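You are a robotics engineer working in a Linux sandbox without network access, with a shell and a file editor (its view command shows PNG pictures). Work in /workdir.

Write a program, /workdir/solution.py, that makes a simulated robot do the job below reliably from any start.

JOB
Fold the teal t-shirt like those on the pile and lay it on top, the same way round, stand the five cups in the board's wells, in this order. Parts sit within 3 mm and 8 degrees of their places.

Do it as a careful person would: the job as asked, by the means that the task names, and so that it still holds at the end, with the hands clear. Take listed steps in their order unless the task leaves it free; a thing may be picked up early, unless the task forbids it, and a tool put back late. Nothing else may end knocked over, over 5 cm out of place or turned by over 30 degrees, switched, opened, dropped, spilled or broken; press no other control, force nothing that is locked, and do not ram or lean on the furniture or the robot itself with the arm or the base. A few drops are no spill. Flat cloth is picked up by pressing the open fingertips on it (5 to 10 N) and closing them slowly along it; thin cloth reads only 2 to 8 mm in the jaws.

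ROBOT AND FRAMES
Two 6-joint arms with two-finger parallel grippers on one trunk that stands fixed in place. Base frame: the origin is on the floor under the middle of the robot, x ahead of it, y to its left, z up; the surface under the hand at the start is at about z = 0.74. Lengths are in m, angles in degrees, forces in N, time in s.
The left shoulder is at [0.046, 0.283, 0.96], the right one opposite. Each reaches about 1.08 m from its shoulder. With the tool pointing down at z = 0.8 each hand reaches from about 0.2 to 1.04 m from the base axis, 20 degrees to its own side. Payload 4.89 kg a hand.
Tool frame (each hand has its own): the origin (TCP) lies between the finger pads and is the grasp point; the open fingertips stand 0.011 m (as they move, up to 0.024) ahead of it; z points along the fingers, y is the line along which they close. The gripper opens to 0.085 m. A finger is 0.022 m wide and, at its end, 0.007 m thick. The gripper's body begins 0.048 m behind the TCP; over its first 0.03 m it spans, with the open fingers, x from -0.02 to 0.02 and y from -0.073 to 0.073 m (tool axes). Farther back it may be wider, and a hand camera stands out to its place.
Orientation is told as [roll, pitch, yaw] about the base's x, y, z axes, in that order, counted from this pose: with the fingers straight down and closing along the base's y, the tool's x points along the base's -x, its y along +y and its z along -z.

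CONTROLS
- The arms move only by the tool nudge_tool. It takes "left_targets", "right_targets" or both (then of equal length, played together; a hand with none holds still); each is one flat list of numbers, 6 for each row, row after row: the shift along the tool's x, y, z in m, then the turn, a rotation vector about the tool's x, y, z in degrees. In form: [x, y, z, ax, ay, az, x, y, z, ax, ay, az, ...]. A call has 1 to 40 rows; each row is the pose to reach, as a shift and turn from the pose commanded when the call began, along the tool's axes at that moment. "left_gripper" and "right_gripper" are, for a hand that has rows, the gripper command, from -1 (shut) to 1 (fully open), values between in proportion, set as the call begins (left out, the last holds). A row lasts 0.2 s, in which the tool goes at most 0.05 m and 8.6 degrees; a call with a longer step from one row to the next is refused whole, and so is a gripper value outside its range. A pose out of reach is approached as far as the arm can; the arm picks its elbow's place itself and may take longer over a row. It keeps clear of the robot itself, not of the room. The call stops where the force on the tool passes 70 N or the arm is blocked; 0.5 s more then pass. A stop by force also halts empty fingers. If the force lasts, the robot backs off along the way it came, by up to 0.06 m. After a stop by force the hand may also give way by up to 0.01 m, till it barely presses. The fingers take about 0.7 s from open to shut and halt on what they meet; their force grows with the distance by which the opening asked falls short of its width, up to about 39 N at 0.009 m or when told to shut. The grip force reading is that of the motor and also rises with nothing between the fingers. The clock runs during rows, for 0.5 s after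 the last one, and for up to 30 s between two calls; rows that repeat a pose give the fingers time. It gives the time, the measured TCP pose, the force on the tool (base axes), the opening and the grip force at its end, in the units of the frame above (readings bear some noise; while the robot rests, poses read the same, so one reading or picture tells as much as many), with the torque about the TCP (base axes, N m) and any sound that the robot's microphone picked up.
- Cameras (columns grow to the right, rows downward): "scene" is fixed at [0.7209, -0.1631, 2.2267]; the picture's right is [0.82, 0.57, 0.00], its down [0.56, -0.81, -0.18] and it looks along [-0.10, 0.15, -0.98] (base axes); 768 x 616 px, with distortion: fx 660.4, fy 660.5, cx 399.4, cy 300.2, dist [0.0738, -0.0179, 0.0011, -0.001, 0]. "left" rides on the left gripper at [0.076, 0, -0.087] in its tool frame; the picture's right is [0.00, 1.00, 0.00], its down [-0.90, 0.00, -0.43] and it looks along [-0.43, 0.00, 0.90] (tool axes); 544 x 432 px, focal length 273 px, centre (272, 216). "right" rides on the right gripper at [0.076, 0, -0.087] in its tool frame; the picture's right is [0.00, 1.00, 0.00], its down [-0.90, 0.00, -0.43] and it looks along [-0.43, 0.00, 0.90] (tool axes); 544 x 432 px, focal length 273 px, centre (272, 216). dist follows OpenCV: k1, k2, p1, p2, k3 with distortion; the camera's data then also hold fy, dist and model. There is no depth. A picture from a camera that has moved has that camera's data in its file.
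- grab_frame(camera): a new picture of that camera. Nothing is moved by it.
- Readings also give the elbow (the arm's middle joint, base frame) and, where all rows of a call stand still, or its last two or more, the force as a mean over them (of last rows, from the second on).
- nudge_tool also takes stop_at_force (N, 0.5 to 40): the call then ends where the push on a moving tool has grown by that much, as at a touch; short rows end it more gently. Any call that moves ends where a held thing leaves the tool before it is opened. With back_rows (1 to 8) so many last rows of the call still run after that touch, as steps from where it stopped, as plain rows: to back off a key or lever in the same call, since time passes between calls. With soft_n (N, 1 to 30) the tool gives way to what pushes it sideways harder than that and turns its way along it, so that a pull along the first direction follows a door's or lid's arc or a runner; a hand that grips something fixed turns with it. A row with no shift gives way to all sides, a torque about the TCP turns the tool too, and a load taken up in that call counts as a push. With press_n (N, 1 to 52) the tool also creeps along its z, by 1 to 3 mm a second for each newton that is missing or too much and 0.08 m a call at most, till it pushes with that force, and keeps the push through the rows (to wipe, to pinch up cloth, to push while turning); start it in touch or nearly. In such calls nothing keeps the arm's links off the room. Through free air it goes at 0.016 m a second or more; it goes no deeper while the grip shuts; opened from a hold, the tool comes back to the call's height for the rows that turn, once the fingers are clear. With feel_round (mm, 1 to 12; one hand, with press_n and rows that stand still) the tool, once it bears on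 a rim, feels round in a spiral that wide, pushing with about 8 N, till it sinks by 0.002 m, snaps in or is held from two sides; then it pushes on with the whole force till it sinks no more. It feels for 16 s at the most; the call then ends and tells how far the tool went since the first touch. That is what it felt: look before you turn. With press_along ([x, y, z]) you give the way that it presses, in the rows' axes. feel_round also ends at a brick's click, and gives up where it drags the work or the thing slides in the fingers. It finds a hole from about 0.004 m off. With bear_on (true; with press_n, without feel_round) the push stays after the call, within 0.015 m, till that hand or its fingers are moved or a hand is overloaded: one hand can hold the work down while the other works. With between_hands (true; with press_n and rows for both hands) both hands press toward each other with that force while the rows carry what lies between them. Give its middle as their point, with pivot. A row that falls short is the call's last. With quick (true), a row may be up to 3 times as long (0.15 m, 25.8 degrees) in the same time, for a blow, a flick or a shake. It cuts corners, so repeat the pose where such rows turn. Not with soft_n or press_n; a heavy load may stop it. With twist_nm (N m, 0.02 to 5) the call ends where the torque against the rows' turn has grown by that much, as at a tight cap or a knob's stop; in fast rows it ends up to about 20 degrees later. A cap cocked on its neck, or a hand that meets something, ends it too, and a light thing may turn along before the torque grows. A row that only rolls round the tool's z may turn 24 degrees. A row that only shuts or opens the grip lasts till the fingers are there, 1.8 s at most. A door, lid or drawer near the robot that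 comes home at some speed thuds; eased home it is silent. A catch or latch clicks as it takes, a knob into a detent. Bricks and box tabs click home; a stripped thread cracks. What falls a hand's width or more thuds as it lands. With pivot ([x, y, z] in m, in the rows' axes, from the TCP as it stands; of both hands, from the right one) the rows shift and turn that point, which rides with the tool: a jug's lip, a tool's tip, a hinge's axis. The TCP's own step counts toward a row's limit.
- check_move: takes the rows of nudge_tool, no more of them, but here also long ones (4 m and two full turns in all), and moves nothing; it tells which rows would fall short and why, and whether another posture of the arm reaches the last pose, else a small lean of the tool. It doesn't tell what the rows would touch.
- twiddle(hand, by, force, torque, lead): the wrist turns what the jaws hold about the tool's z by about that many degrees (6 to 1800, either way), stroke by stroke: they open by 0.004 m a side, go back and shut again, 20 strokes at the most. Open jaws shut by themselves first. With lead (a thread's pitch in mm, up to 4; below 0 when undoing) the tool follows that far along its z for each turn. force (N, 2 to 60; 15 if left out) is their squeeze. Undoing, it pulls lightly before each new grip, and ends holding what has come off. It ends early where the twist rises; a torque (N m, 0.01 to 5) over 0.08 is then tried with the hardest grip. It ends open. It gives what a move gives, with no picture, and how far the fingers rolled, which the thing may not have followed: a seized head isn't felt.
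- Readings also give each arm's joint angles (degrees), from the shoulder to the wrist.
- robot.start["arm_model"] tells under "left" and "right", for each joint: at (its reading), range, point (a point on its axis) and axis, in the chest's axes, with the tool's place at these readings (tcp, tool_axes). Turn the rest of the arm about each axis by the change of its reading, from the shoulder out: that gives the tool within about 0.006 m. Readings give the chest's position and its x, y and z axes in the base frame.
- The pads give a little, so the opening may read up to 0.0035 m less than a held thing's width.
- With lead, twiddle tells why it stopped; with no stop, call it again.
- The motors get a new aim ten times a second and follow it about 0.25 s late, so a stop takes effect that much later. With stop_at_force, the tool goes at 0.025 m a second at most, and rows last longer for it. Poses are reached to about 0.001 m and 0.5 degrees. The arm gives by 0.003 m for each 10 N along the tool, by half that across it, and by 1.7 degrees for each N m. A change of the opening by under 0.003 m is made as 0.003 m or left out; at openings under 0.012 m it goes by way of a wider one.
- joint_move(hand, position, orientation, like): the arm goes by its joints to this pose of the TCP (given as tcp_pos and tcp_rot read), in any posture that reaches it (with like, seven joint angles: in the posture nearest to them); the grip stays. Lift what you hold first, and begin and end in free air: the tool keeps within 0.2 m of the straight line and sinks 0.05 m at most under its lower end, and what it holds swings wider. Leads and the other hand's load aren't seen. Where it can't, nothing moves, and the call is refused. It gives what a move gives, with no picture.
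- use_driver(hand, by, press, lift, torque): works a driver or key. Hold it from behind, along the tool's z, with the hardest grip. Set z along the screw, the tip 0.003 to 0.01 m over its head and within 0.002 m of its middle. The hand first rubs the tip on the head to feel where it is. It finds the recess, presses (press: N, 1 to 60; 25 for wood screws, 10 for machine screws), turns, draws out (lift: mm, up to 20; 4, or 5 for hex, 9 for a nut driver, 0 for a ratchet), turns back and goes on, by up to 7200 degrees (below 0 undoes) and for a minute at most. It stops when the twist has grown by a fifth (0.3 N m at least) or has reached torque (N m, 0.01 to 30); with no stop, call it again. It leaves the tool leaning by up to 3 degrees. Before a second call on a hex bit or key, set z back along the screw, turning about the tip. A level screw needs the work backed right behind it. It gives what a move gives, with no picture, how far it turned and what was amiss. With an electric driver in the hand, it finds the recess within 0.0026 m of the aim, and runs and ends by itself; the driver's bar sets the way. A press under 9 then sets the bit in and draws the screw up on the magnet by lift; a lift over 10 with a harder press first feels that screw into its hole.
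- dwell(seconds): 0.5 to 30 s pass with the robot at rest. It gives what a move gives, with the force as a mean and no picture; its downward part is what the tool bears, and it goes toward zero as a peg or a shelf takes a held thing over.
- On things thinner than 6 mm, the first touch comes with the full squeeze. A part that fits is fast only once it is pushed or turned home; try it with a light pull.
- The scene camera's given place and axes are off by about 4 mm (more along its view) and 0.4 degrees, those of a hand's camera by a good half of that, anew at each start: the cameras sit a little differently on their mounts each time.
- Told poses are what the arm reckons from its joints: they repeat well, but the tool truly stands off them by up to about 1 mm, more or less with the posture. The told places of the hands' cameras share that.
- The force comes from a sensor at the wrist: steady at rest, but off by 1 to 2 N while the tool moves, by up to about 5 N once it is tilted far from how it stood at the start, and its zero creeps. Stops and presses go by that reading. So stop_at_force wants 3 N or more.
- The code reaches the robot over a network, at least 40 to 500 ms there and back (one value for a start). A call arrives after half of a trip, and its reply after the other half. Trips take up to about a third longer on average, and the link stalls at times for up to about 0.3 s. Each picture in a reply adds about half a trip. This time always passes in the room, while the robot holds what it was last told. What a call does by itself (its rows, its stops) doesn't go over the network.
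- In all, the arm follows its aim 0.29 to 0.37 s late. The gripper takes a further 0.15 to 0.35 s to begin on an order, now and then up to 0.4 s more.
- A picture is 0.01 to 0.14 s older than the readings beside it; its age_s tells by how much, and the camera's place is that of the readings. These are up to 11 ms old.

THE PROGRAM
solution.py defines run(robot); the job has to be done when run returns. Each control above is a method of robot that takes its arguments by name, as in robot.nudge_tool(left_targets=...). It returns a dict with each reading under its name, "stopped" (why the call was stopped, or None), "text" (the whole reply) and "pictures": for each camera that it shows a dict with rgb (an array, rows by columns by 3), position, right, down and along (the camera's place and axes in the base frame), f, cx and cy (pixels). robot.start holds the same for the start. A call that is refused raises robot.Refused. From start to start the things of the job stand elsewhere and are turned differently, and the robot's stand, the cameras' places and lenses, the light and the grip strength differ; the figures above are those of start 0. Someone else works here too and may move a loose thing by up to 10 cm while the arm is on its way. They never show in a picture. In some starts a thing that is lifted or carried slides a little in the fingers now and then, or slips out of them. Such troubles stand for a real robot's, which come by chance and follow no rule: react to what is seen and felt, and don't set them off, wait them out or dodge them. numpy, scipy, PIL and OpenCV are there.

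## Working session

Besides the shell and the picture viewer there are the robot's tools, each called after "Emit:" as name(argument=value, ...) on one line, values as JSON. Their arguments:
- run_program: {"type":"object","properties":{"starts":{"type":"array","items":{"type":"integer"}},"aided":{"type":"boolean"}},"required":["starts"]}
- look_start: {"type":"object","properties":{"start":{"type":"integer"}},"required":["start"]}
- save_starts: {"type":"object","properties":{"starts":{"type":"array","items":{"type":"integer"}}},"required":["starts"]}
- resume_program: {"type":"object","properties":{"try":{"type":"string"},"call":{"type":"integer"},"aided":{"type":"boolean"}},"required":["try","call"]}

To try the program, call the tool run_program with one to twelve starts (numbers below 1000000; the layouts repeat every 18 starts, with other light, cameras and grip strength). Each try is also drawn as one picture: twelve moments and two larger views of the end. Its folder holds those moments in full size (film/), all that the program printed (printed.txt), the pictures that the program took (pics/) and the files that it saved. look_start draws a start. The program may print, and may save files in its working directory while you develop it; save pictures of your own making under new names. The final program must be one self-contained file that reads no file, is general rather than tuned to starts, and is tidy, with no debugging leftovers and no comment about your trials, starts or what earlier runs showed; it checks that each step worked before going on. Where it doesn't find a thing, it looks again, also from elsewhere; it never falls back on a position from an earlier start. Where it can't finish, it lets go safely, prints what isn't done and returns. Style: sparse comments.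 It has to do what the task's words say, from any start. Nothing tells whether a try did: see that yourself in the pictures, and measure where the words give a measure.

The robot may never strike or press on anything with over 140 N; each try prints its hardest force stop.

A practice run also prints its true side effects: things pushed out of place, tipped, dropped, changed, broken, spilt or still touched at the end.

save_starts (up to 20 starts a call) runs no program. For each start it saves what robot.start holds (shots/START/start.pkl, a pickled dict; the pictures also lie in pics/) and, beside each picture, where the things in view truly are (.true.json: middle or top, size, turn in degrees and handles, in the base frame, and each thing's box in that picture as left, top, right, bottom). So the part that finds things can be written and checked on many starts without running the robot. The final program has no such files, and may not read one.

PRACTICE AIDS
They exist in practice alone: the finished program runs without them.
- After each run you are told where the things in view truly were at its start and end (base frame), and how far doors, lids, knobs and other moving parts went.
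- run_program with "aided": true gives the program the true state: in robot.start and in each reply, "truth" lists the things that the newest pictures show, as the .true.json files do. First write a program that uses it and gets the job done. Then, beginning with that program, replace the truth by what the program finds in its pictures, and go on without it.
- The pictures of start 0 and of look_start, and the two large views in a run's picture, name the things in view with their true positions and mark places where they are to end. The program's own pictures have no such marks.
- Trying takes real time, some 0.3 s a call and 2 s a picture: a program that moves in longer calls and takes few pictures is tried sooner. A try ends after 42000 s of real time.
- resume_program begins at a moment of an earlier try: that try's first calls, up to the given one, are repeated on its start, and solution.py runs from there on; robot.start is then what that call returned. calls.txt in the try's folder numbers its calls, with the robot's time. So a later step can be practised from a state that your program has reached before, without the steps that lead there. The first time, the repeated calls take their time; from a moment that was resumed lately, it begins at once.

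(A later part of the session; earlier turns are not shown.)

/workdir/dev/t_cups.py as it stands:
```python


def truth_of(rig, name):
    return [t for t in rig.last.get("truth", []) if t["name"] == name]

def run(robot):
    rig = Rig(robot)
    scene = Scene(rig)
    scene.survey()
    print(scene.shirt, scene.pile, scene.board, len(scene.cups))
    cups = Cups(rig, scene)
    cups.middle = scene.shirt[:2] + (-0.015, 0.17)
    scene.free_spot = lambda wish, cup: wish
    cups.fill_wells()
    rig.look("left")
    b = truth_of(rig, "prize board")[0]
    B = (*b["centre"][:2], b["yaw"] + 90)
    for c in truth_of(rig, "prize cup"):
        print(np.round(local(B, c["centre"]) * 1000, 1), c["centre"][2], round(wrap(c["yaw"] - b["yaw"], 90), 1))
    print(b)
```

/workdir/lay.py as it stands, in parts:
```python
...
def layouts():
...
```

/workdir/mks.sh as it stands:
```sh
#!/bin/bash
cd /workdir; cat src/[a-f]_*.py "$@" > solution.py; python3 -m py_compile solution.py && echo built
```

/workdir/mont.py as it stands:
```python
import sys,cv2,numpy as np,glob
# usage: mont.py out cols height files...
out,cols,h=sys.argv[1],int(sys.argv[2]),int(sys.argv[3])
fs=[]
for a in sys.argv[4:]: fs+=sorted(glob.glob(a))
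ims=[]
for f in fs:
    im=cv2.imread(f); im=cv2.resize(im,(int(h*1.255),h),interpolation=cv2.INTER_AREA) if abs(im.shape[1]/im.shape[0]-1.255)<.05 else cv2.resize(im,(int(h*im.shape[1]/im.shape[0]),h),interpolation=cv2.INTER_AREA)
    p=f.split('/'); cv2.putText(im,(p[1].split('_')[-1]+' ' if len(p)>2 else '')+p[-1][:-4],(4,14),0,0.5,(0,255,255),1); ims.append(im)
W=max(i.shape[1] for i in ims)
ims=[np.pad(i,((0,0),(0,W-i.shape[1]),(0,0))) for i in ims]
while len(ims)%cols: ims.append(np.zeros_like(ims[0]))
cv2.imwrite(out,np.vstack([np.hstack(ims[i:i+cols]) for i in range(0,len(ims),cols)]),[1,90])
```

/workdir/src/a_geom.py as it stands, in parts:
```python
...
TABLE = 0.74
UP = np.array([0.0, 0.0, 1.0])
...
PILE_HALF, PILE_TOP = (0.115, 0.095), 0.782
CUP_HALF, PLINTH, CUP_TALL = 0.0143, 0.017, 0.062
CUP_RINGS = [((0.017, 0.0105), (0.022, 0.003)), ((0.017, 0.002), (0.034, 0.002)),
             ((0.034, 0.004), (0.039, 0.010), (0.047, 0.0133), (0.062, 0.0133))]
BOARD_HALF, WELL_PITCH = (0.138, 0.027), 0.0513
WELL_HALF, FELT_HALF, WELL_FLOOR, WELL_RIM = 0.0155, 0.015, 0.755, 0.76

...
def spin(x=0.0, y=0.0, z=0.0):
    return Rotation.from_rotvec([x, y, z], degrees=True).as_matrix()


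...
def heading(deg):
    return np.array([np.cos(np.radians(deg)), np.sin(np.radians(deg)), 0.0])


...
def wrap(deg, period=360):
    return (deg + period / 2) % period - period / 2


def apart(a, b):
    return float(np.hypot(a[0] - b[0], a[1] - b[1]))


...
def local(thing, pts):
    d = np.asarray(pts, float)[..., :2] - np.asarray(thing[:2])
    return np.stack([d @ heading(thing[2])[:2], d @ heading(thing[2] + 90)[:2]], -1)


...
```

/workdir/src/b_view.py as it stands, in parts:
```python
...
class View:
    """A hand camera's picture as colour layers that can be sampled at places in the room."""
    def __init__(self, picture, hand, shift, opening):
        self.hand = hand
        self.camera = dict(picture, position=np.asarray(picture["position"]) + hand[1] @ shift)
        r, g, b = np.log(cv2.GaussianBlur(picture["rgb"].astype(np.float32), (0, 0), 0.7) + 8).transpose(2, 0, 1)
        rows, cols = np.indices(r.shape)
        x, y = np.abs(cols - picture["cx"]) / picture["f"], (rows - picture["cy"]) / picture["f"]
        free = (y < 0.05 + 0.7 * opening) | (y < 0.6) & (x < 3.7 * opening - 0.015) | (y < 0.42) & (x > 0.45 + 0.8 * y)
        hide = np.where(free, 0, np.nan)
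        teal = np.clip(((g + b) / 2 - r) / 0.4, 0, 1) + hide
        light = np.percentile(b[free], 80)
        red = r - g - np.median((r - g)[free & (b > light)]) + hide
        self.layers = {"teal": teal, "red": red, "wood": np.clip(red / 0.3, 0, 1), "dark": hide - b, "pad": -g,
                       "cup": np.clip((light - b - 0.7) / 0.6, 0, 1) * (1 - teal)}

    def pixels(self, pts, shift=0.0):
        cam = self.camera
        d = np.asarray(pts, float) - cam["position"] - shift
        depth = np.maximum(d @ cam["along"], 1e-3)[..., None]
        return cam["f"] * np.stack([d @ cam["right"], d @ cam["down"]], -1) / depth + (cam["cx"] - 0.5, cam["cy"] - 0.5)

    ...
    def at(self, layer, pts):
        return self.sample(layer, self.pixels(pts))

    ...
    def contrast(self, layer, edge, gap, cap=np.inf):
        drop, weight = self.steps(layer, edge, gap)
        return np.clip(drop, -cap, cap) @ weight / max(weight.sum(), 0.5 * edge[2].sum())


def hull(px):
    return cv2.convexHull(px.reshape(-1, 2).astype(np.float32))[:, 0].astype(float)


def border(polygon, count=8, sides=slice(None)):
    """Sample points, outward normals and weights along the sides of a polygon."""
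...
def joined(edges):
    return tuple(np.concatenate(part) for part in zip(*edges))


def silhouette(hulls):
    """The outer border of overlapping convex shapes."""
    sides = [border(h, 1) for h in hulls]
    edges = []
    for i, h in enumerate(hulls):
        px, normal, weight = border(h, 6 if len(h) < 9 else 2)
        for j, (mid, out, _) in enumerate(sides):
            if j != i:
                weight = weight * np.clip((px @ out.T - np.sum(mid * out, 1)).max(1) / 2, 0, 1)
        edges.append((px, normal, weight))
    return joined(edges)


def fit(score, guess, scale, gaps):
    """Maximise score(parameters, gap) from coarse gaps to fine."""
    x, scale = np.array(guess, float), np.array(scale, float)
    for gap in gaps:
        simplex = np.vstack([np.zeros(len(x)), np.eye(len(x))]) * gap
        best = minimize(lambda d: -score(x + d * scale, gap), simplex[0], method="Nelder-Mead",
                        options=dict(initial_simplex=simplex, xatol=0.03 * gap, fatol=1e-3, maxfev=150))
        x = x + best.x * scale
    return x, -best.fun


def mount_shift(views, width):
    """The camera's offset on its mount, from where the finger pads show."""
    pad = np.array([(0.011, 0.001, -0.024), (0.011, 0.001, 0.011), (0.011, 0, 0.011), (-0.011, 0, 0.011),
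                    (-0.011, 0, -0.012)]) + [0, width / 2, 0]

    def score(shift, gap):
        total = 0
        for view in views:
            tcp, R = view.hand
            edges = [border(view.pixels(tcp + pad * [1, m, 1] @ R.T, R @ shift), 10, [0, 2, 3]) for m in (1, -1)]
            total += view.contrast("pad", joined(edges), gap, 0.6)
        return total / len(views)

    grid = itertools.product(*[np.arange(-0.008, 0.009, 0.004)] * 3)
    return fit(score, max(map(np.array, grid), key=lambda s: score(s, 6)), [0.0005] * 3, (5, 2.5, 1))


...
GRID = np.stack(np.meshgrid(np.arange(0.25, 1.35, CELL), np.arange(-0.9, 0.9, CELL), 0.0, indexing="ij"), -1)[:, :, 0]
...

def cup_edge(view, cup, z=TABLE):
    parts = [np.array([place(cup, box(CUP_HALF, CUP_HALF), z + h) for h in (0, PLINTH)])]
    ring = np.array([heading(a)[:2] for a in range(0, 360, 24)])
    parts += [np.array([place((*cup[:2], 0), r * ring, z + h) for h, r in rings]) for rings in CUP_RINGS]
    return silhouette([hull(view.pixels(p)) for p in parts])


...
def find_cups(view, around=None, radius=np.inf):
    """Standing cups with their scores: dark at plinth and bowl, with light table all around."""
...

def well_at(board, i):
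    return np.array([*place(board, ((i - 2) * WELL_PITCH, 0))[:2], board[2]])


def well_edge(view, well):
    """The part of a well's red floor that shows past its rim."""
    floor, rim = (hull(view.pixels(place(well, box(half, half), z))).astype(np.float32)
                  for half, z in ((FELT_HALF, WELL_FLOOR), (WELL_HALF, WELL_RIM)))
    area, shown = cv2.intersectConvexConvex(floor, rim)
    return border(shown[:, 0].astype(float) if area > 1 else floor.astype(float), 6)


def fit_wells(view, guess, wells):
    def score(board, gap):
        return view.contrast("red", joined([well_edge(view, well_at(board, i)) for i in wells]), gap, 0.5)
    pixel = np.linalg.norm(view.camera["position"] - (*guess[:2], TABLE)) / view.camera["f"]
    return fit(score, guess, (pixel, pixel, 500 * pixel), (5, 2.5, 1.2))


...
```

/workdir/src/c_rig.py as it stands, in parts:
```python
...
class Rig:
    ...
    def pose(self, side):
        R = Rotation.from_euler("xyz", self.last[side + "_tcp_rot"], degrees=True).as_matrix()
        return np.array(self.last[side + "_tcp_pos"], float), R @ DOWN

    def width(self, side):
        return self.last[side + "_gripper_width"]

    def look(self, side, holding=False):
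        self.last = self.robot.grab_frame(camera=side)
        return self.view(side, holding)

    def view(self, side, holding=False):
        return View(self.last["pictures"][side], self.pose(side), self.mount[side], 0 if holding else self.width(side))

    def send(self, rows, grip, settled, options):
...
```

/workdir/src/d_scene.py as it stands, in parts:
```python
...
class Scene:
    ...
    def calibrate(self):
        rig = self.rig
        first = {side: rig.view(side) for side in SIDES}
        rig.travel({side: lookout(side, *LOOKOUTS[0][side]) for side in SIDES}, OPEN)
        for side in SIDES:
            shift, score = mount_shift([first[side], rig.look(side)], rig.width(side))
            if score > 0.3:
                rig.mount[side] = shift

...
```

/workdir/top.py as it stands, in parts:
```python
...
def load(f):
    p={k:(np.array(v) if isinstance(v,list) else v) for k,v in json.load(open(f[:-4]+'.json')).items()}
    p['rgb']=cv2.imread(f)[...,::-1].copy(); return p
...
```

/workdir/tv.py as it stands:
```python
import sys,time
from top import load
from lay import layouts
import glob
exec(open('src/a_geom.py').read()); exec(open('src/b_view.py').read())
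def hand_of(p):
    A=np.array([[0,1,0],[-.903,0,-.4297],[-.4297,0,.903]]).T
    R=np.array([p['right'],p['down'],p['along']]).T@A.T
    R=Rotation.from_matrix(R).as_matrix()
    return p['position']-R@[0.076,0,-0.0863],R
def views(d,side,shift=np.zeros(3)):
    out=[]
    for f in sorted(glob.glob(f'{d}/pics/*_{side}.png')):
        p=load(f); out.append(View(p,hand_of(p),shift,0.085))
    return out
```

Emit:
run_program(starts=[5,11], aided=true)

```text
start 5: the program crashed; ended at 2 s after 2 calls; force stops 0; side effects: none; picture: runs/017_start5/film.png
truly, at the start (base frame, m): teal t-shirt middle [0.684, 0.05, 0.742], its own corners (two of the hem, then the upper outer ends) [[0.916, 0.216, 0.742], [0.915, -0.117, 0.742], [0.569, -0.203, 0.743], [0.569, 0.302, 0.743]], the middle of its top edge [0.481, 0.05, 0.742], 100% lying open; prize board middle [0.749, 0.432, 0.75], turned -172.0 degrees; prize cup middle [0.672, -0.459, 0.771], turned -148.0 degrees; prize cup middle [0.494, -0.184, 0.771], turned -74.0 degrees; prize cup middle [0.643, -0.239, 0.771], turned 59.0 degrees; prize cup middle [0.578, -0.373, 0.771], turned -13.0 degrees; prize cup middle [0.55, -0.438, 0.771], turned 40.0 degrees
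truly, at the end (base frame, m): teal t-shirt middle [0.684, 0.05, 0.742], its own corners (two of the hem, then the upper outer ends) [[0.916, 0.216, 0.742], [0.915, -0.117, 0.742], [0.569, -0.203, 0.743], [0.569, 0.302, 0.743]], the middle of its top edge [0.481, 0.05, 0.742], 100% lying open; prize board middle [0.749, 0.432, 0.75], turned -172.0 degrees; prize cup middle [0.672, -0.459, 0.771], turned -148.0 degrees; prize cup middle [0.494, -0.184, 0.771], turned -74.0 degrees; prize cup middle [0.643, -0.239, 0.771], turned 59.0 degrees; prize cup middle [0.578, -0.373, 0.771], turned -13.0 degrees; prize cup middle [0.55, -0.438, 0.771], turned 40.0 degrees; folded teal t-shirt middle [0.822, -0.303, 0.771], turned -98.0 degrees; folded teal t-shirt middle [0.815, -0.308, 0.75], turned -100.0 degrees
Traceback (most recent call last):
  File "solution.py", line 684, in run
    scene.survey()
    ~~~~~~~~~~~~^^
  File "solution.py", line 510, in survey
    self.calibrate()
    ~~~~~~~~~~~~~~^^
  File "solution.py", line 505, in calibrate
    shift, score = mount_shift([first[side], rig.look(side)], rig.width(side))
                                             ~~~~~~~~^^^^^^
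  File "solution.py", line 408, in look
    return self.view(side, holding)
           ~~~~~~~~~^^^^^^^^^^^^^^^
  File "solution.py", line 411, in view
    return View(self.last["pictures"][side], self.pose(side), self.mount[side], 0 if holding else self.width(side))
                                             ~~~~~~~~~^^^^^^
  File "solution.py", line 400, in pose
    R = Rotation.from_euler("xyz", self.last[side + "_tcp_rot"], degrees=True).as_matrix()
                                   ~~~~~~~~~^^^^^^^^^^^^^^^^^^^
KeyError: 'left_tcp_rot'

start 11: the program crashed; ended at 2 s after 2 calls; force stops 0; side effects: none; picture: runs/017_start11/film.png
truly, at the start (base frame, m): teal t-shirt middle [0.784, 0.15, 0.742], its own corners (two of the hem, then the upper outer ends) [[1.016, 0.316, 0.742], [1.015, -0.017, 0.742], [0.669, -0.103, 0.743], [0.669, 0.402, 0.743]], the middle of its top edge [0.581, 0.15, 0.742], 100% lying open; prize board middle [0.865, 0.461, 0.75], turned -93.0 degrees; prize cup middle [0.612, -0.347, 0.771], turned 14.0 degrees; prize cup middle [0.659, -0.251, 0.771], turned 86.0 degrees; prize cup middle [0.623, -0.085, 0.771], turned -12.0 degrees; prize cup middle [0.671, -0.383, 0.771], turned -135.0 degrees; prize cup middle [0.568, -0.124, 0.771], turned -5.0 degrees; folded teal t-shirt middle [0.823, -0.224, 0.771], turned -90.0 degrees; folded teal t-shirt middle [0.818, -0.23, 0.75], turned -93.0 degrees
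truly, at the end (base frame, m): teal t-shirt middle [0.784, 0.15, 0.742], its own corners (two of the hem, then the upper outer ends) [[1.016, 0.316, 0.742], [1.015, -0.017, 0.742], [0.669, -0.103, 0.743], [0.669, 0.402, 0.743]], the middle of its top edge [0.581, 0.15, 0.742], 100% lying open; prize board middle [0.865, 0.461, 0.75], turned -93.0 degrees; prize cup middle [0.612, -0.347, 0.771], turned 14.0 degrees; prize cup middle [0.659, -0.251, 0.771], turned 86.0 degrees; prize cup middle [0.623, -0.085, 0.771], turned -12.0 degrees; prize cup middle [0.671, -0.383, 0.771], turned -135.0 degrees; prize cup middle [0.568, -0.124, 0.771], turned -5.0 degrees; folded teal t-shirt middle [0.823, -0.224, 0.771], turned -90.0 degrees; folded teal t-shirt middle [0.818, -0.23, 0.75], turned -93.0 degrees
Traceback (most recent call last):
  File "solution.py", line 684, in run
    scene.survey()
    ~~~~~~~~~~~~^^
  File "solution.py", line 510, in survey
    self.calibrate()
    ~~~~~~~~~~~~~~^^
  File "solution.py", line 505, in calibrate
    shift, score = mount_shift([first[side], rig.look(side)], rig.width(side))
                                             ~~~~~~~~^^^^^^
  File "solution.py", line 408, in look
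    return self.view(side, holding)
           ~~~~~~~~~^^^^^^^^^^^^^^^
  File "solution.py", line 411, in view
    return View(self.last["pictures"][side], self.pose(side), self.mount[side], 0 if holding else self.width(side))
                                             ~~~~~~~~~^^^^^^
  File "solution.py", line 400, in pose
    R = Rotation.from_euler("xyz", self.last[side + "_tcp_rot"], degrees=True).as_matrix()
                                   ~~~~~~~~~^^^^^^^^^^^^^^^^^^^
KeyError: 'left_tcp_rot'
```

```bash
cd /workdir && python3 - <<'E'
s=open('src/c_rig.py').read()
s=s.replace('''        self.last = self.robot.grab_frame(camera=side)
        return self.view(side, holding)

    def view(self, side, holding=False):
        return View(self.last["pictures"][side], self.pose(side), self.mount[side], 0 if holding else self.width(side))
''','''        return self.view(side, self.robot.grab_frame(camera=side), holding)

    def view(self, side, reply, holding=False):
        return View(reply["pictures"][side], self.pose(side), self.mount[side], 0 if holding else self.width(side))
''')
open('src/c_rig.py','w').write(s)
s=open('src/d_scene.py').read()
s=s.replace("rig.view(side) for","rig.view(side, rig.robot.start) for")
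open('src/d_scene.py','w').write(s)
s=open('dev/t_cups.py').read()
s=s.replace('''    rig.look("left")\n''','''    rig.last = robot.grab_frame(camera="left")\n''')
open('dev/t_cups.py','w').write(s)
E
./mks.sh dev/t_cups.py
```

```text
built
```

Emit:
run_program(starts=[5,11], aided=true)

```text
start 5: the program ran to its end; ended at 261 s after 153 calls; force stops 0; side effects: none; picture: runs/018_start5/film.png
truly, at the start (base frame, m): teal t-shirt middle [0.684, 0.05, 0.742], its own corners (two of the hem, then the upper outer ends) [[0.916, 0.216, 0.742], [0.915, -0.117, 0.742], [0.569, -0.203, 0.743], [0.569, 0.302, 0.743]], the middle of its top edge [0.481, 0.05, 0.742], 100% lying open; prize board middle [0.749, 0.432, 0.75], turned -172.0 degrees; prize cup middle [0.672, -0.459, 0.771], turned -148.0 degrees; prize cup middle [0.494, -0.184, 0.771], turned -74.0 degrees; prize cup middle [0.643, -0.239, 0.771], turned 59.0 degrees; prize cup middle [0.578, -0.373, 0.771], turned -13.0 degrees; prize cup middle [0.55, -0.438, 0.771], turned 40.0 degrees
truly, at the end (base frame, m): teal t-shirt middle [0.684, 0.05, 0.742], its own corners (two of the hem, then the upper outer ends) [[0.916, 0.216, 0.742], [0.915, -0.117, 0.742], [0.569, -0.203, 0.743], [0.569, 0.302, 0.743]], the middle of its top edge [0.481, 0.05, 0.742], 100% lying open; prize board middle [0.749, 0.432, 0.75], turned -172.0 degrees; prize cup middle [0.744, 0.43, 0.789], turned 112.0 degrees; prize cup middle [0.764, 0.33, 0.785], turned -172.0 degrees; prize cup middle [0.756, 0.382, 0.785], turned 8.0 degrees; prize cup middle [0.733, 0.536, 0.785], turned -82.0 degrees; prize cup middle [0.741, 0.485, 0.785], turned -81.0 degrees
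[ 0.48188914  0.05107784 -0.06280068] [ 0.81522385 -0.30279711 -7.75984952] [  0.75055615   0.43156177 -81.80914522] 5
seat 4 [ 0.0003462  -0.00222599  0.11080144] 0.3521588626287569
  bottom True 0.754 [-0.2, 0.0, 1.4] [0.03, -0.02, 0.01] 0.0301
seat 3 [-0.00018193 -0.00147672  0.028883  ] 0.34169993217598577
  bottom True 0.7538 [-0.9, 0.0, 1.0] [-0.01, -0.13, 0.02] 0.0301
seat 2 [-0.00029246 -0.00106244 -0.05875468] 0.2866035159876368
  bottom True 0.7692 [-1.4, -0.5, 3.6] [0.0, -0.07, 0.0] 0.0285
seat 1 [-1.08952943e-03 -1.50457620e-04 -4.72361658e-01] 0.3369662129756929
  bottom True 0.754 [-0.2, -0.1, -0.3] [-0.02, -0.04, 0.03] 0.0301
seat 0 [-0.00048674  0.00185637  0.21623231] 0.32375267930832213
  bottom True 0.7601 [0.1, -0.3, 0.5] [0.07, 0.02, 0.04] 0.0301
[ 1.3 -5.2] 0.789 14.0
[103.1   0.7] 0.785 0.0
[50.5 -0. ] 0.785 0.0
[-105.2   -1.4] 0.785 0.0
[-53.6  -0.5] 0.785 1.0
{'name': 'prize board', 'centre': [0.749, 0.432, 0.75], 'size': [0.054, 0.275, 0.02], 'yaw': -172.0, 'tilt': 0, 'foot_top_z': [0.74, 0.76]}

start 11: the program ran to its end; ended at 279 s after 170 calls; force stops 0; side effects: none; picture: runs/018_start11/film.png
truly, at the start (base frame, m): teal t-shirt middle [0.784, 0.15, 0.742], its own corners (two of the hem, then the upper outer ends) [[1.016, 0.316, 0.742], [1.015, -0.017, 0.742], [0.669, -0.103, 0.743], [0.669, 0.402, 0.743]], the middle of its top edge [0.581, 0.15, 0.742], 100% lying open; prize board middle [0.865, 0.461, 0.75], turned -93.0 degrees; prize cup middle [0.612, -0.347, 0.771], turned 14.0 degrees; prize cup middle [0.659, -0.251, 0.771], turned 86.0 degrees; prize cup middle [0.623, -0.085, 0.771], turned -12.0 degrees; prize cup middle [0.671, -0.383, 0.771], turned -135.0 degrees; prize cup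 middle [0.568, -0.124, 0.771], turned -5.0 degrees; folded teal t-shirt middle [0.823, -0.224, 0.771], turned -90.0 degrees; folded teal t-shirt middle [0.818, -0.23, 0.75], turned -93.0 degrees
truly, at the end (base frame, m): teal t-shirt middle [0.784, 0.15, 0.742], its own corners (two of the hem, then the upper outer ends) [[1.016, 0.316, 0.742], [1.015, -0.017, 0.742], [0.669, -0.103, 0.743], [0.669, 0.402, 0.743]], the middle of its top edge [0.581, 0.15, 0.742], 100% lying open; prize board middle [0.863, 0.461, 0.75], turned -93.0 degrees; prize cup middle [0.811, 0.464, 0.785], turned -3.0 degrees; prize cup middle [0.863, 0.462, 0.785], turned 87.0 degrees; prize cup middle [0.916, 0.459, 0.785], turned -3.0 degrees; prize cup middle [0.759, 0.467, 0.785], turned 177.0 degrees; prize cup middle [0.967, 0.455, 0.785], turned -3.0 degrees
[ 0.58333979  0.14942961 -0.13669336] [ 0.81882866 -0.22658524  0.38892216] [ 0.86491768  0.45979182 -2.95531069] 5
seat 4 [0.00060094 0.00031053 0.05406087] 0.30428388807091306
  bottom True 0.7542 [0.2, -0.1, 1.3] [0.05, 0.0, 0.0] 0.0299
seat 3 [4.19725224e-05 7.11629591e-04 3.19181867e-02] 0.31935287914167443
  bottom True 0.7545 [0.2, 0.1, 1.4] [-0.01, 0.07, -0.02] 0.0299
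seat 2 [-0.00087449  0.00052432  0.02239351] 0.2906054853054043
  bottom True 0.758 [1.1, 0.0, -0.3] [-0.03, 0.17, -0.01] 0.0299
seat 1 [-1.24728020e-03 -5.12515980e-05  3.42770365e-02] 0.284443578297196
  bottom True 0.7533 [0.6, -0.1, 1.9] [0.05, 0.1, -0.01] 0.0299
seat 0 [-0.00494744  0.00252851  0.95436461] 0.29310425194554085
  bottom True 0.754 [0.3, -0.4, 1.1] [0.07, 0.02, -0.01] 0.0299
[-52.1   0.3] 0.785 0.0
[-0.1  1. ] 0.785 0.0
[53.   0.8] 0.785 0.0
[-104.2    0.5] 0.785 0.0
[104.2  -0.5] 0.785 0.0
{'name': 'prize board', 'centre': [0.863, 0.461, 0.75], 'size': [0.054, 0.275, 0.02], 'yaw': -93.0, 'tilt': 0, 'foot_top_z': [0.74, 0.76]}
```

```bash
cd /workdir && ls runs/018_start5/pics | grep png | tr '\n' ' '; grep -c . runs/018_start5/calls.txt
```

```text
000_left.png 000_right.png 000_scene.png 002_left.png 003_right.png 005_left.png 006_right.png 009_left.png 010_right.png 013_left.png 018_left.png 028_left.png 038_left.png 043_left.png 053_left.png 063_left.png 066_right.png 086_left.png 096_left.png 105_left.png 108_right.png 126_left.png 135_left.png 145_left.png 148_right.png 165_left.png 174_left.png 183_left.png 184_left.png 153
```

View /workdir/runs/018_start5/film.png

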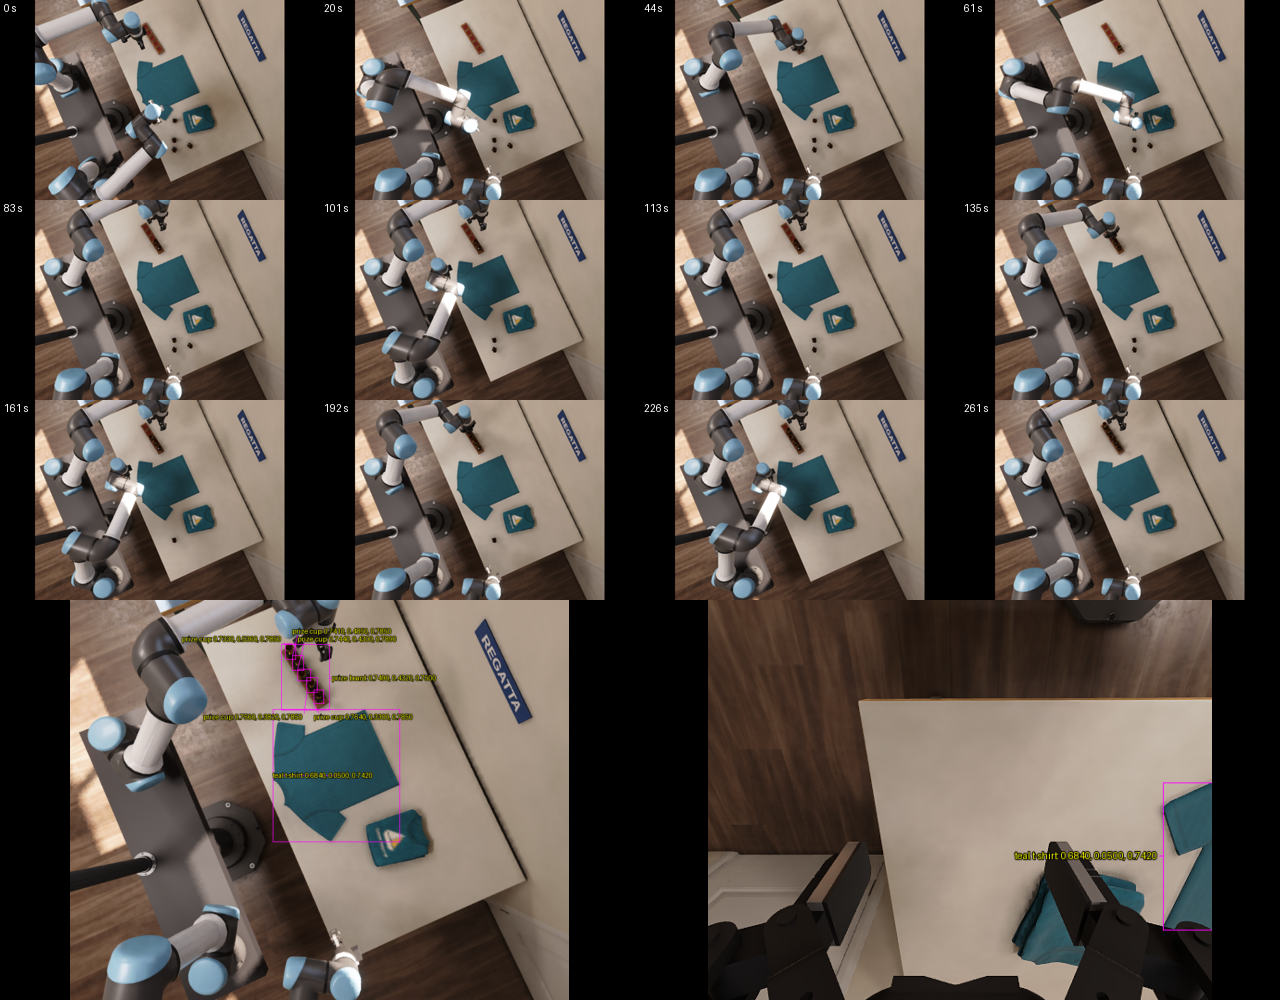

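```bash
cd /workdir && P=runs/018_start5/pics; python3 mont.py v/a.jpg 3 432 $P/053_left.png $P/086_left.png $P/096_left.png $P/105_left.png $P/135_left.png $P/184_left.png
```

```text
(no output)
```

View /workdir/v/a.jpg

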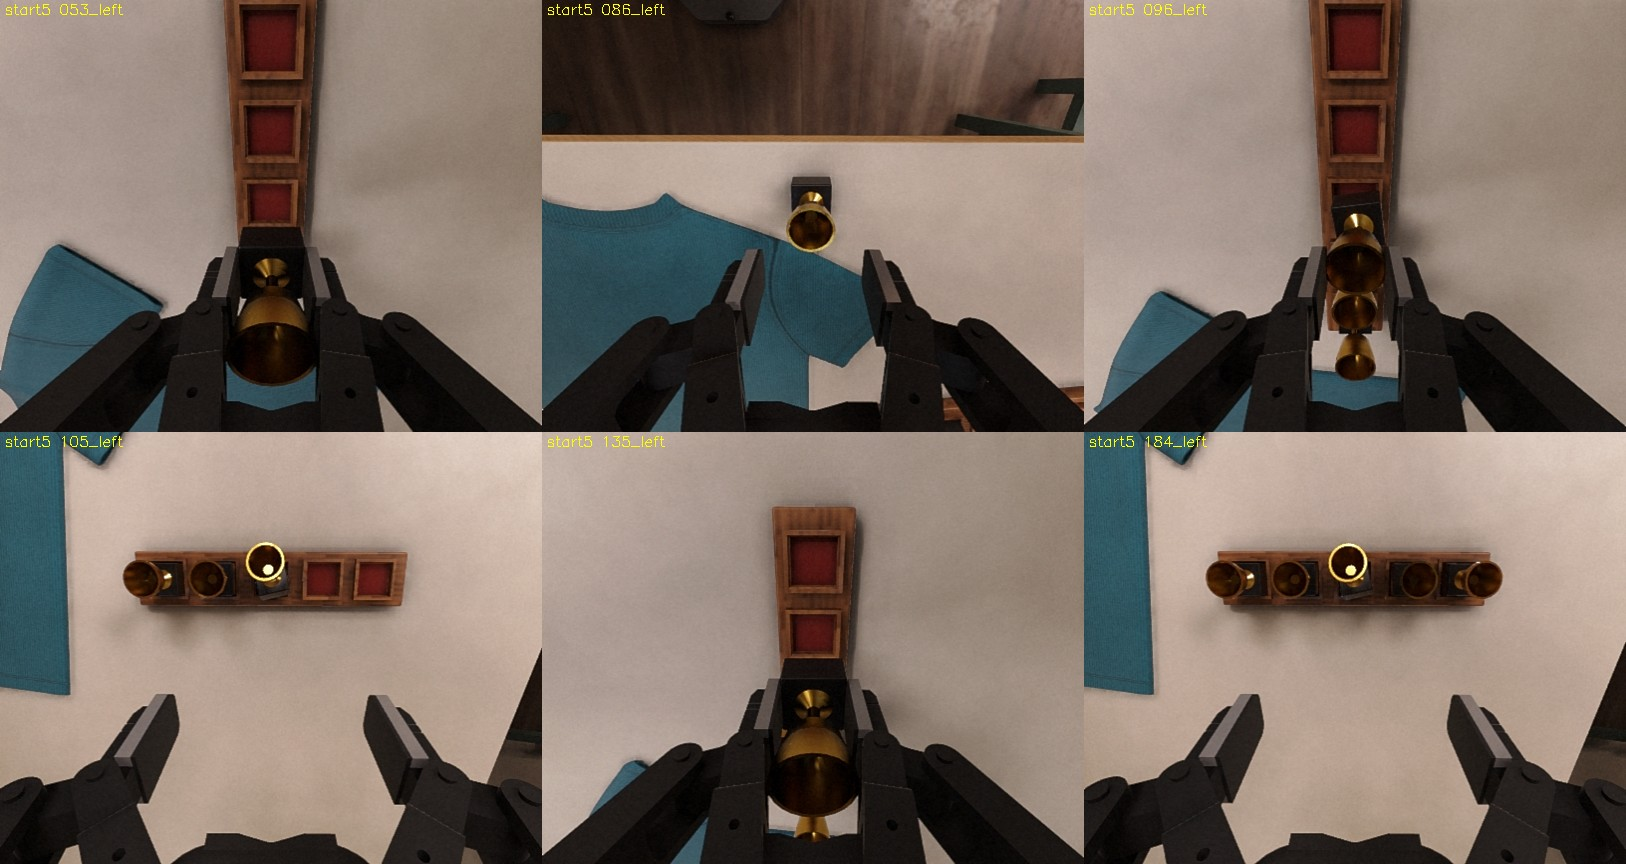

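```bash
cd /workdir && cat > t9.py <<'E'
import tv
from tv import *
import pickle
S=pickle.load(open('v/shifts.pkl','rb')); Ls=layouts()
G=tv.__dict__
G['WELL_FLOOR']=0.754; G['WELL_HALF']=0.0162; G['FELT_HALF']=0.0155
for k,l in Ls.items():
    V=views(l['dir'],'left',S[k,'left']); B=np.array([*l['board'][:2],wrap(l['board_az'],180)]); out=[]
    for v in (V[3],):
        def score(p,gap):
            G['WELL_PITCH']=p[3]; G['FELT_HALF']=p[4];G['WELL_HALF']=p[5]
            return v.contrast("red", joined([well_edge(v, well_at(p[:3], i)) for i in range(5)]), gap, 0.5)
        p,s=fit(score,(*B,.052,.0155,.0162),(.0007,.0007,.3,.0002,.0003,.0003),(4,2,1.2,1.2))
        print(k,np.round(local(B,p[:2])*1000,1),round(p[2]-B[2],1),np.round(p[3:]*1000,2),round(s,2),np.round(S[k,'left']*1000,1),round(v.camera['position'][2],3))
E
python3 t9.py
```

```text
0 [0.4 0.8] -0.1 [51.53 14.92 15.65] 0.35 [-0.4 -0.3  3.1] 0.957
1 [ 0.5 -0.6] 0.3 [52.06 14.81 18.16] 0.32 [-2.4 -0.3  1.2] 0.958
2 [ 1.7 -0.8] -0.4 [51.87 14.93 15.96] 0.35 [ 1.3  3.6 -4.9] 0.965
3 [ 0. -1.] -0.5 [51.9  14.77 18.03] 0.33 [-0.4  1.7 -0.3] 0.96
4 [ 0.6 -0.1] -0.5 [51.53 15.01 15.87] 0.38 [-4.3 -0.9  5.4] 0.954
5 [ 0.9 -0.1] 0.3 [51.59 15.11 15.88] 0.39 [ 0.4 -1.4  3. ] 0.957
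6 [-0.2  0.4] -0.3 [51.59 14.86 16.04] 0.34 [1.7 2.2 1.9] 0.959
7 [-0.6  0.2] 0.5 [51.46 15.09 15.95] 0.37 [-3.9 -2.3  1.3] 0.957
8 [ 0.7 -0.2] -0.4 [52.17 14.97 18.71] 0.37 [ 1.   0.6 -1.6] 0.963
9 [-0.9  0.8] 0.5 [51.74 14.92 16.3 ] 0.38 [-1.1 -0.6  0.2] 0.959
10 [-0.7 -0.3] -0.1 [51.57 14.81 16.07] 0.36 [-1.9 -0.2  2. ] 0.958
11 [ 0.2 -0.1] 0.1 [51.76 15.09 16.4 ] 0.41 [-4.3  0.2  2.5] 0.956
12 [-0.2  1.1] 0.2 [51.56 15.09 16.28] 0.4 [-2.2 -1.1 -0.1] 0.96
13 [ 0.7 -0.1] 0.6 [51.85 15.07 16.47] 0.41 [-0.4 -0.  -1.2] 0.962
14 [1.3 0.3] 0.5 [51.52 14.95 15.73] 0.31 [-3.   2.4  3.2] 0.957
15 [0.9 0.8] 0.4 [51.91 14.98 16.26] 0.31 [-2.1  1.8  5.3] 0.954
16 [ 0.2 -0.3] -0.3 [51.64 15.14 16.38] 0.39 [ 0.4 -0.9 -1.2] 0.96
17 [0.2 0.9] 0.6 [51.38 15.01 16.06] 0.41 [ 0.2 -2.1 -7. ] 0.966
```

```bash
cd /workdir && python3 - <<'E'
s=open('src/b_view.py').read()
s=s.replace('''    pad = np.array([(0.011, 0.001, -0.024), (0.011, 0.001, 0.011), (0.011, 0, 0.011), (-0.011, 0, 0.011),
                    (-0.011, 0, -0.012)]) + [0, width / 2, 0]''','''    pad = np.array([(0.011, 0.001, -0.035), (0.011, 0.001, 0), (0.011, 0, 0), (-0.011, 0, 0),
                    (-0.011, 0, -0.023)]) + [0, width / 2, 0.0098]''')
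open('src/b_view.py','w').write(s)
s=open('src/a_geom.py').read()
s=s.replace('0.0513','0.052').replace('0.0155, 0.015, 0.755, 0.76','0.0162, 0.0151, 0.754, 0.76')
open('src/a_geom.py','w').write(s)
import pickle,numpy as np
S=pickle.load(open('v/shifts.pkl','rb')); S={k:v-[0,0,0.0012] for k,v in S.items()}; pickle.dump(S,open('v/shifts.pkl','wb'))
E
cat > t9.py <<'E'
import tv
from tv import *
import pickle
S=pickle.load(open('v/shifts.pkl','rb')); Ls=layouts()
eb=[];ec=[]
for k,l in Ls.items():
    V=views(l['dir'],'left',S[k,'left']); B=np.array([*l['board'][:2],wrap(l['board_az'],180)])
    p,s=fit_wells(V[3],B,range(5)); eb.append([*local(B,p[:2])*1000,p[2]-B[2]])
    v=views(l['dir'],'right',S[k,'right'])[4]; tcp,R=v.hand
    c,y=min(l['cups'],key=lambda c:apart(c[0],tcp))
    f=find_cups(v,c,0.03)[0]; d=R.T@np.array([*(f[0][:2]-c[:2]),0])*1000
    ec.append([-d[0],d[1],wrap(f[0][2]-y,90),f[1]])
print(np.mean(eb,0).round(2),np.std(eb,0).round(2)); print(np.round(ec,1).T); print(np.mean(ec,0).round(2),np.std(ec,0).round(2))
E
python3 t9.py
```

```text
[0.31 0.17 0.06] [0.65 0.48 0.4 ]
[[-0.1  0.8 -0.2 -0.2  0.5  1.   8.6  1.6  1.5 -0.2 -0.2  0.  28.8  1.4
  -0.   0.2 -0.2  1.7]
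 [-0.7  0.1 -0.4 -0.3  0.  -1.  -0.2  0.3 -0.1 -0.5 -0.6 -0.3  0.  -0.2
   0.9 -1.5 -0.3 -1.1]
 [ 0.2 -0.6 -0.2  0.1 -1.2  0.1  0.   1.1  0.2  0.2  0.1 -1.4 14.   1.6
  -0.2  0.5  0.1  0.2]
 [ 0.8  0.8  0.9  0.8  0.7  0.8  0.7  0.7  0.8  0.9  0.8  0.8  0.5  0.8
   0.8  0.7  0.8  0.7]]
[ 2.49 -0.33  0.83  0.76] [6.67 0.54 3.26 0.08]
```

```bash
cd /workdir && cat > t8.py <<'E'
from tv import *
import pickle
S=pickle.load(open('v/shifts.pkl','rb'))
Ls=layouts(); ims=[]
for k in (6,12,17):
    l=Ls[k]; v=views(l['dir'],'right',S[k,'right'])[4]; tcp,R=v.hand
    c,y=min(l['cups'],key=lambda c:apart(c[0],tcp))
    im=cv2.resize(v.camera['rgb'][...,::-1].copy(),None,fx=3,fy=3,interpolation=cv2.INTER_CUBIC)
    for cup,col in ((find_cups(v,c,0.03)[0][0],(0,255,0)),((*c[:2],y),(0,0,255))):
        px,n,w=cup_edge(v,cup); print(k,v.contrast('dark',(px,n,w),1,1.0),v.contrast('dark',(px,n,w),2,1.0))
        for p in px[w>0]: cv2.circle(im,(int(p[0]*3+1.5),int(p[1]*3+1.5)),1,col,-1)
    ims.append(im[400:900,600:1050])
cv2.imwrite('v/a.jpg',np.hstack(ims))
E
python3 t8.py
```

```text
6 0.6667791391054911 0.7982060063236969
6 0.6677847945848251 0.8750936649166575
12 0.5216011303837077 0.6565067466597921
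12 0.5362243917875912 0.6551270699706143
17 0.6607695205273761 0.7818644131127619
17 0.32275375457199545 0.6306406001604019
```

View /workdir/v/a.jpg

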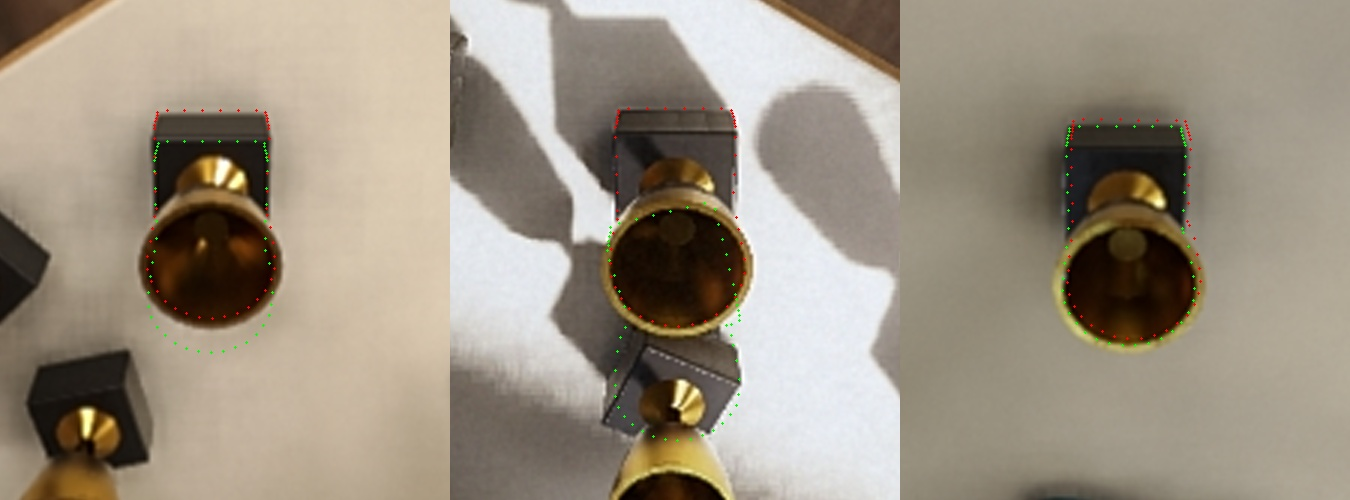

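```bash
cd /workdir && python3 - <<'E'
s=open('src/b_view.py').read()
a=s.index('        teal = np.clip'); b=s.index('    def pixels(')
s=s[:a]+'''        table = free & (b > np.percentile(b[free], 75))
        red, gold = (tint - np.median(tint[table]) + hide for tint in (r - g, r - b))
        self.layers = {"teal": np.clip(((g + b) / 2 - r) / 0.4, 0, 1) + hide, "gold": np.clip(gold / 0.6, 0, 1),
                       "red": red, "wood": np.clip(red / 0.3, 0, 1), "dark": hide - g, "pad": -g}

'''+s[b:]
a=s.index('def silhouette('); b=s.index('def fit(')
s=s[:a]+s[b:]
a=s.index('def cup_edge('); b=s.index('def well_at(')
s=s[:a]+'''def cup_edges(view, cup, lying=False):
    """The borders of a cup's bowl and of what shows of its plinth. A lying cup's bowl points along its heading."""
    R = spin(z=cup[2]) @ spin(y=90 * lying)
    foot = np.array([*cup[:2], TABLE + CUP_HALF * lying]) - PLINTH / 2 * lying * R[:, 2]
    bowl, plinth = (hull(view.pixels(foot + part @ R.T)) for part in (BOWL_POINTS, PLINTH_POINTS))
    px, normal, weight = border(plinth, 8)
    middles, out, _ = border(bowl, 1)
    clear = (px @ out.T - np.sum(middles * out, 1)).max(1)
    return border(bowl, 2), (px, normal, weight * np.clip(clear / 2, 0, 1) + 1e-6)


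def fit_cup(view, bowl, lying=False):
    """Fit a cup whose bowl shows where that of a cup standing at this place would."""
    def parts(cup, gap):
        edges = cup_edges(view, cup, lying)
        return view.contrast("gold", edges[0], gap), view.contrast("dark", edges[1], gap, 0.6) / 0.6

    ray = (*bowl[:2], TABLE + 0.054) - view.camera["position"]
    pixel = np.linalg.norm(ray) / view.camera["f"]
    scale = (pixel, pixel, (1500 if lying else 3500) * pixel)
    if lying:
        low = bowl[:2] - ray[:2] / ray[2] * (0.054 - CUP_HALF)
        seeds = [(*(low - 0.043 * heading(a)[:2]), a) for a in range(0, 360, 10)]
    else:
        rough = fit(lambda cup, gap: parts(cup, gap)[0], (*bowl[:2], 0), scale, (4,))[0]
        seeds = [(*rough[:2], a) for a in range(0, 90, 10)]
    seed = max(seeds, key=lambda cup: sum(parts(cup, 2 + lying)))
    cup = fit(lambda c, gap: sum(parts(c, gap)), seed, scale, (4, 2, 1.2)[not lying:])[0]
    return cup, np.sqrt(np.prod(np.maximum(parts(cup, 2), 0)))


def distinct(fits):
    kept = []
    for cup, score in sorted(fits, key=lambda f: -f[1]):
        if all(apart(cup, other) > 0.028 for other, _ in kept):
            kept.append((cup, score))
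    return kept


def find_bowls(view):
    def ring(size):
        samples = np.array([view.at("gold", GRID + size * heading(a) + (TABLE + 0.054) * UP) for a in range(0, 360, 30)])
        return np.nan_to_num(samples, nan=0.4).mean(0, dtype=np.float32)
    match = ring(0.009) - ring(0.024)
    peaks = np.argwhere((match > 0.4) & (match == cv2.dilate(match, np.ones((5, 5), np.uint8))))
    return [GRID[tuple(i)] for i in sorted(peaks, key=lambda i: -match[tuple(i)])[:14]]


def find_cups(view, wanted=lambda spot: True):
    """Standing cups with their scores."""
    return distinct([f for f in (fit_cup(view, bowl) for bowl in find_bowls(view) if wanted(bowl)) if f[1] > 0.45])


'''+s[b:]
open('src/b_view.py','w').write(s)
s=open('src/a_geom.py').read()
a=s.index('CUP_HALF, PLINTH'); b=s.index('BOARD_HALF, WELL')
s=s[:a]+'''CUP_HALF, PLINTH, CUP_TALL = 0.015, 0.017, 0.062
PLINTH_POINTS = np.array(list(itertools.product((-0.0147, 0.0147), (-0.0147, 0.0147), (0, PLINTH))))
BOWL_POINTS = np.array([(r * np.cos(a), r * np.sin(a), z) for a in np.radians(range(0, 360, 24))
                        for z, r in ((0.033, 0.005), (0.04, 0.0105), (0.049, 0.0135), (0.062, 0.0149))])
'''+s[b:]
open('src/a_geom.py','w').write(s)
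E
cat > t9.py <<'E'
import tv
from tv import *
import pickle
S=pickle.load(open('v/shifts.pkl','rb')); Ls=layouts()
ec=[]
for k,l in Ls.items():
    R_=views(l['dir'],'right',S[k,'right']); v=R_[4]; tcp,R=v.hand
    c,y=min(l['cups'],key=lambda c:apart(c[0],tcp))
    f=find_cups(v,lambda s:apart(s,c)<.03)[0]; d=R.T@np.array([*(f[0][:2]-c[:2]),0])*1000
    ec.append([-d[0],d[1],wrap(f[0][2]-y,90),f[1]])
    t0=time.time(); cups=distinct(sum([find_cups(v) for v in R_[1:3]],[]))
    err=[min(apart(c,t) for c,s in cups)*1000 for t,y in l['cups']]
    ly=[fit_cup(v,b,True)[1] for v in R_[3:5] for b in find_bowls(v)[:4]]
    print(k,np.round([s for c,s in cups],2),np.round(err).astype(int),'as lying',np.round(max(ly),2),round(time.time()-t0,1))
print(np.round(ec,1).T); print(np.mean(ec,0).round(2),np.std(ec,0).round(2))
E
python3 t9.py
```

```text
0 [0.92 0.87 0.86 0.85 0.79] [3 3 1 2 2] as lying 0.47 2.1
1 [0.96 0.86 0.85 0.84 0.76] [1 1 2 2 1] as lying 0.47 1.6
2 [0.91 0.89 0.82 0.81 0.81] [0 1 1 1 1] as lying 0.49 1.7
3 [0.92 0.89 0.87 0.86 0.83] [2 3 1 2 2] as lying 0.57 1.7
4 [0.86 0.8  0.73 0.61] [ 1  0 73  0  1] as lying 0.54 1.4
5 [0.89 0.88 0.87 0.86 0.78] [4 3 2 2 2] as lying 0.48 1.4
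6 [0.91 0.91 0.9  0.83 0.77] [1 1 0 1 1] as lying 0.5 1.4
7 [0.9  0.88 0.87 0.84 0.8 ] [2 2 2 1 2] as lying 0.43 1.4
8 [0.89 0.87 0.87 0.84 0.81] [3 1 2 1 1] as lying 0.41 1.4
9 [0.95 0.92 0.88 0.84 0.82] [2 1 3 1 1] as lying 0.46 1.6
10 [0.89 0.87 0.87 0.84 0.8 ] [0 2 1 2 1] as lying 0.62 1.5
11 [0.93 0.93 0.87 0.87 0.85] [1 2 1 1 1] as lying 0.54 1.5
12 [0.93 0.91 0.9  0.9  0.79] [2 2 2 2 1] as lying 0.37 1.5
13 [0.88 0.85 0.82 0.79 0.76] [0 1 1 0 1] as lying 0.39 1.7
14 [0.91 0.91 0.79 0.79 0.76] [3 2 2 2 2] as lying 0.4 1.5
15 [0.9  0.89 0.87 0.86 0.82] [2 2 1 1 1] as lying 0.42 1.6
16 [0.93 0.89 0.84 0.84 0.8 ] [0 2 1 1 1] as lying 0.43 1.8
17 [0.91 0.87 0.87 0.84 0.83] [4 4 3 4 4] as lying 0.4 1.4
[[ 0.1  0.9 -0.2  0.1  0.4  0.4  1.1  1.7  1.1  0.1  0.2  0.1  2.4  1.4
   0.7  0.5  0.2  1.6]
 [-0.5  0.3 -0.2 -0.3  0.5 -0.9 -0.1  0.  -0.1 -0.6 -0.5 -0.3 -0.5 -0.4
   1.1 -1.3 -0.5 -1.2]
 [ 1.1 -0.4  0.4 -0.2  0.9 -0.1 -0.  -1.5 -0.9 -1.1 -0.6  0.  14.7  0.2
   0.8 -0.9 -1.8 -1.1]
 [ 0.8  0.8  0.8  0.8  0.7  0.7  0.8  0.8  0.8  0.8  0.8  0.8  0.5  0.8
   0.7  0.8  0.8  0.8]]
[ 0.72 -0.31  0.53  0.76] [0.68 0.55 3.52 0.07]
```

```bash
cd /workdir && cat > t8.py <<'E'
from tv import *
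import pickle
S=pickle.load(open('v/shifts.pkl','rb'))
Ls=layouts()
k=12
l=Ls[k]; v=views(l['dir'],'right',S[k,'right'])[4]; tcp,R=v.hand
c,y=min(l['cups'],key=lambda c:apart(c[0],tcp))
print([np.round((b-c)[:2]*1000) for b in find_bowls(v)])
b=min(find_bowls(v),key=lambda b:apart(b,c))
rough=fit(lambda cup,gap:v.contrast('gold',cup_edges(v,cup)[0],gap),(*b[:2],0),(.0008,.0008,2.7),(4,))[0]; print((rough[:2]-c[:2])*1000)
rough2=fit(lambda cup,gap:v.contrast('gold',cup_edges(v,cup)[0],gap),(*b[:2],0),(.0008,.0008,2.7),(4,2))[0]; print((rough2[:2]-c[:2])*1000)
for p in (rough,rough2,c):
  print([round(v.contrast('dark',cup_edges(v,(*p[:2],y+a))[1],2,.6)/.6,2) for a in range(-40,45,5)])
im=np.hstack([np.nan_to_num(v.layers['gold'])[130:300,200:350]*255,np.clip(np.nan_to_num(v.layers['dark']+5.6)[130:300,200:350]*100,0,255)])
cv2.imwrite('v/a.jpg',cv2.resize(im,None,fx=3,fy=3))
E
python3 t8.py
```

```text
[array([ 13., -67.]), array([3., 3.]), array([58., 33.]), array([  78., -137.]), array([-62., -87.])]
[2.6754009  1.14532342]
[1.86055742 0.58566876]
[np.float64(0.2), np.float64(0.2), np.float64(0.17), np.float64(0.17), np.float64(0.25), np.float64(0.3), np.float64(0.43), np.float64(0.46), np.float64(0.42), np.float64(0.49), np.float64(0.47), np.float64(0.46), np.float64(0.43), np.float64(0.43), np.float64(0.36), np.float64(0.33), np.float64(0.28)]
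[np.float64(0.19), np.float64(0.22), np.float64(0.21), np.float64(0.19), np.float64(0.23), np.float64(0.29), np.float64(0.44), np.float64(0.57), np.float64(0.6), np.float64(0.57), np.float64(0.48), np.float64(0.45), np.float64(0.43), np.float64(0.41), np.float64(0.4), np.float64(0.41), np.float64(0.3)]
[np.float64(0.25), np.float64(0.17), np.float64(0.15), np.float64(0.2), np.float64(0.2), np.float64(0.24), np.float64(0.39), np.float64(0.57), np.float64(0.67), np.float64(0.66), np.float64(0.57), np.float64(0.47), np.float64(0.39), np.float64(0.45), np.float64(0.42), np.float64(0.39), np.float64(0.39)][ WARN:0@0.743] global loadsave.cpp:1063 imwrite_ Unsupported depth image for selected encoder is fallbacked to CV_8U.
```

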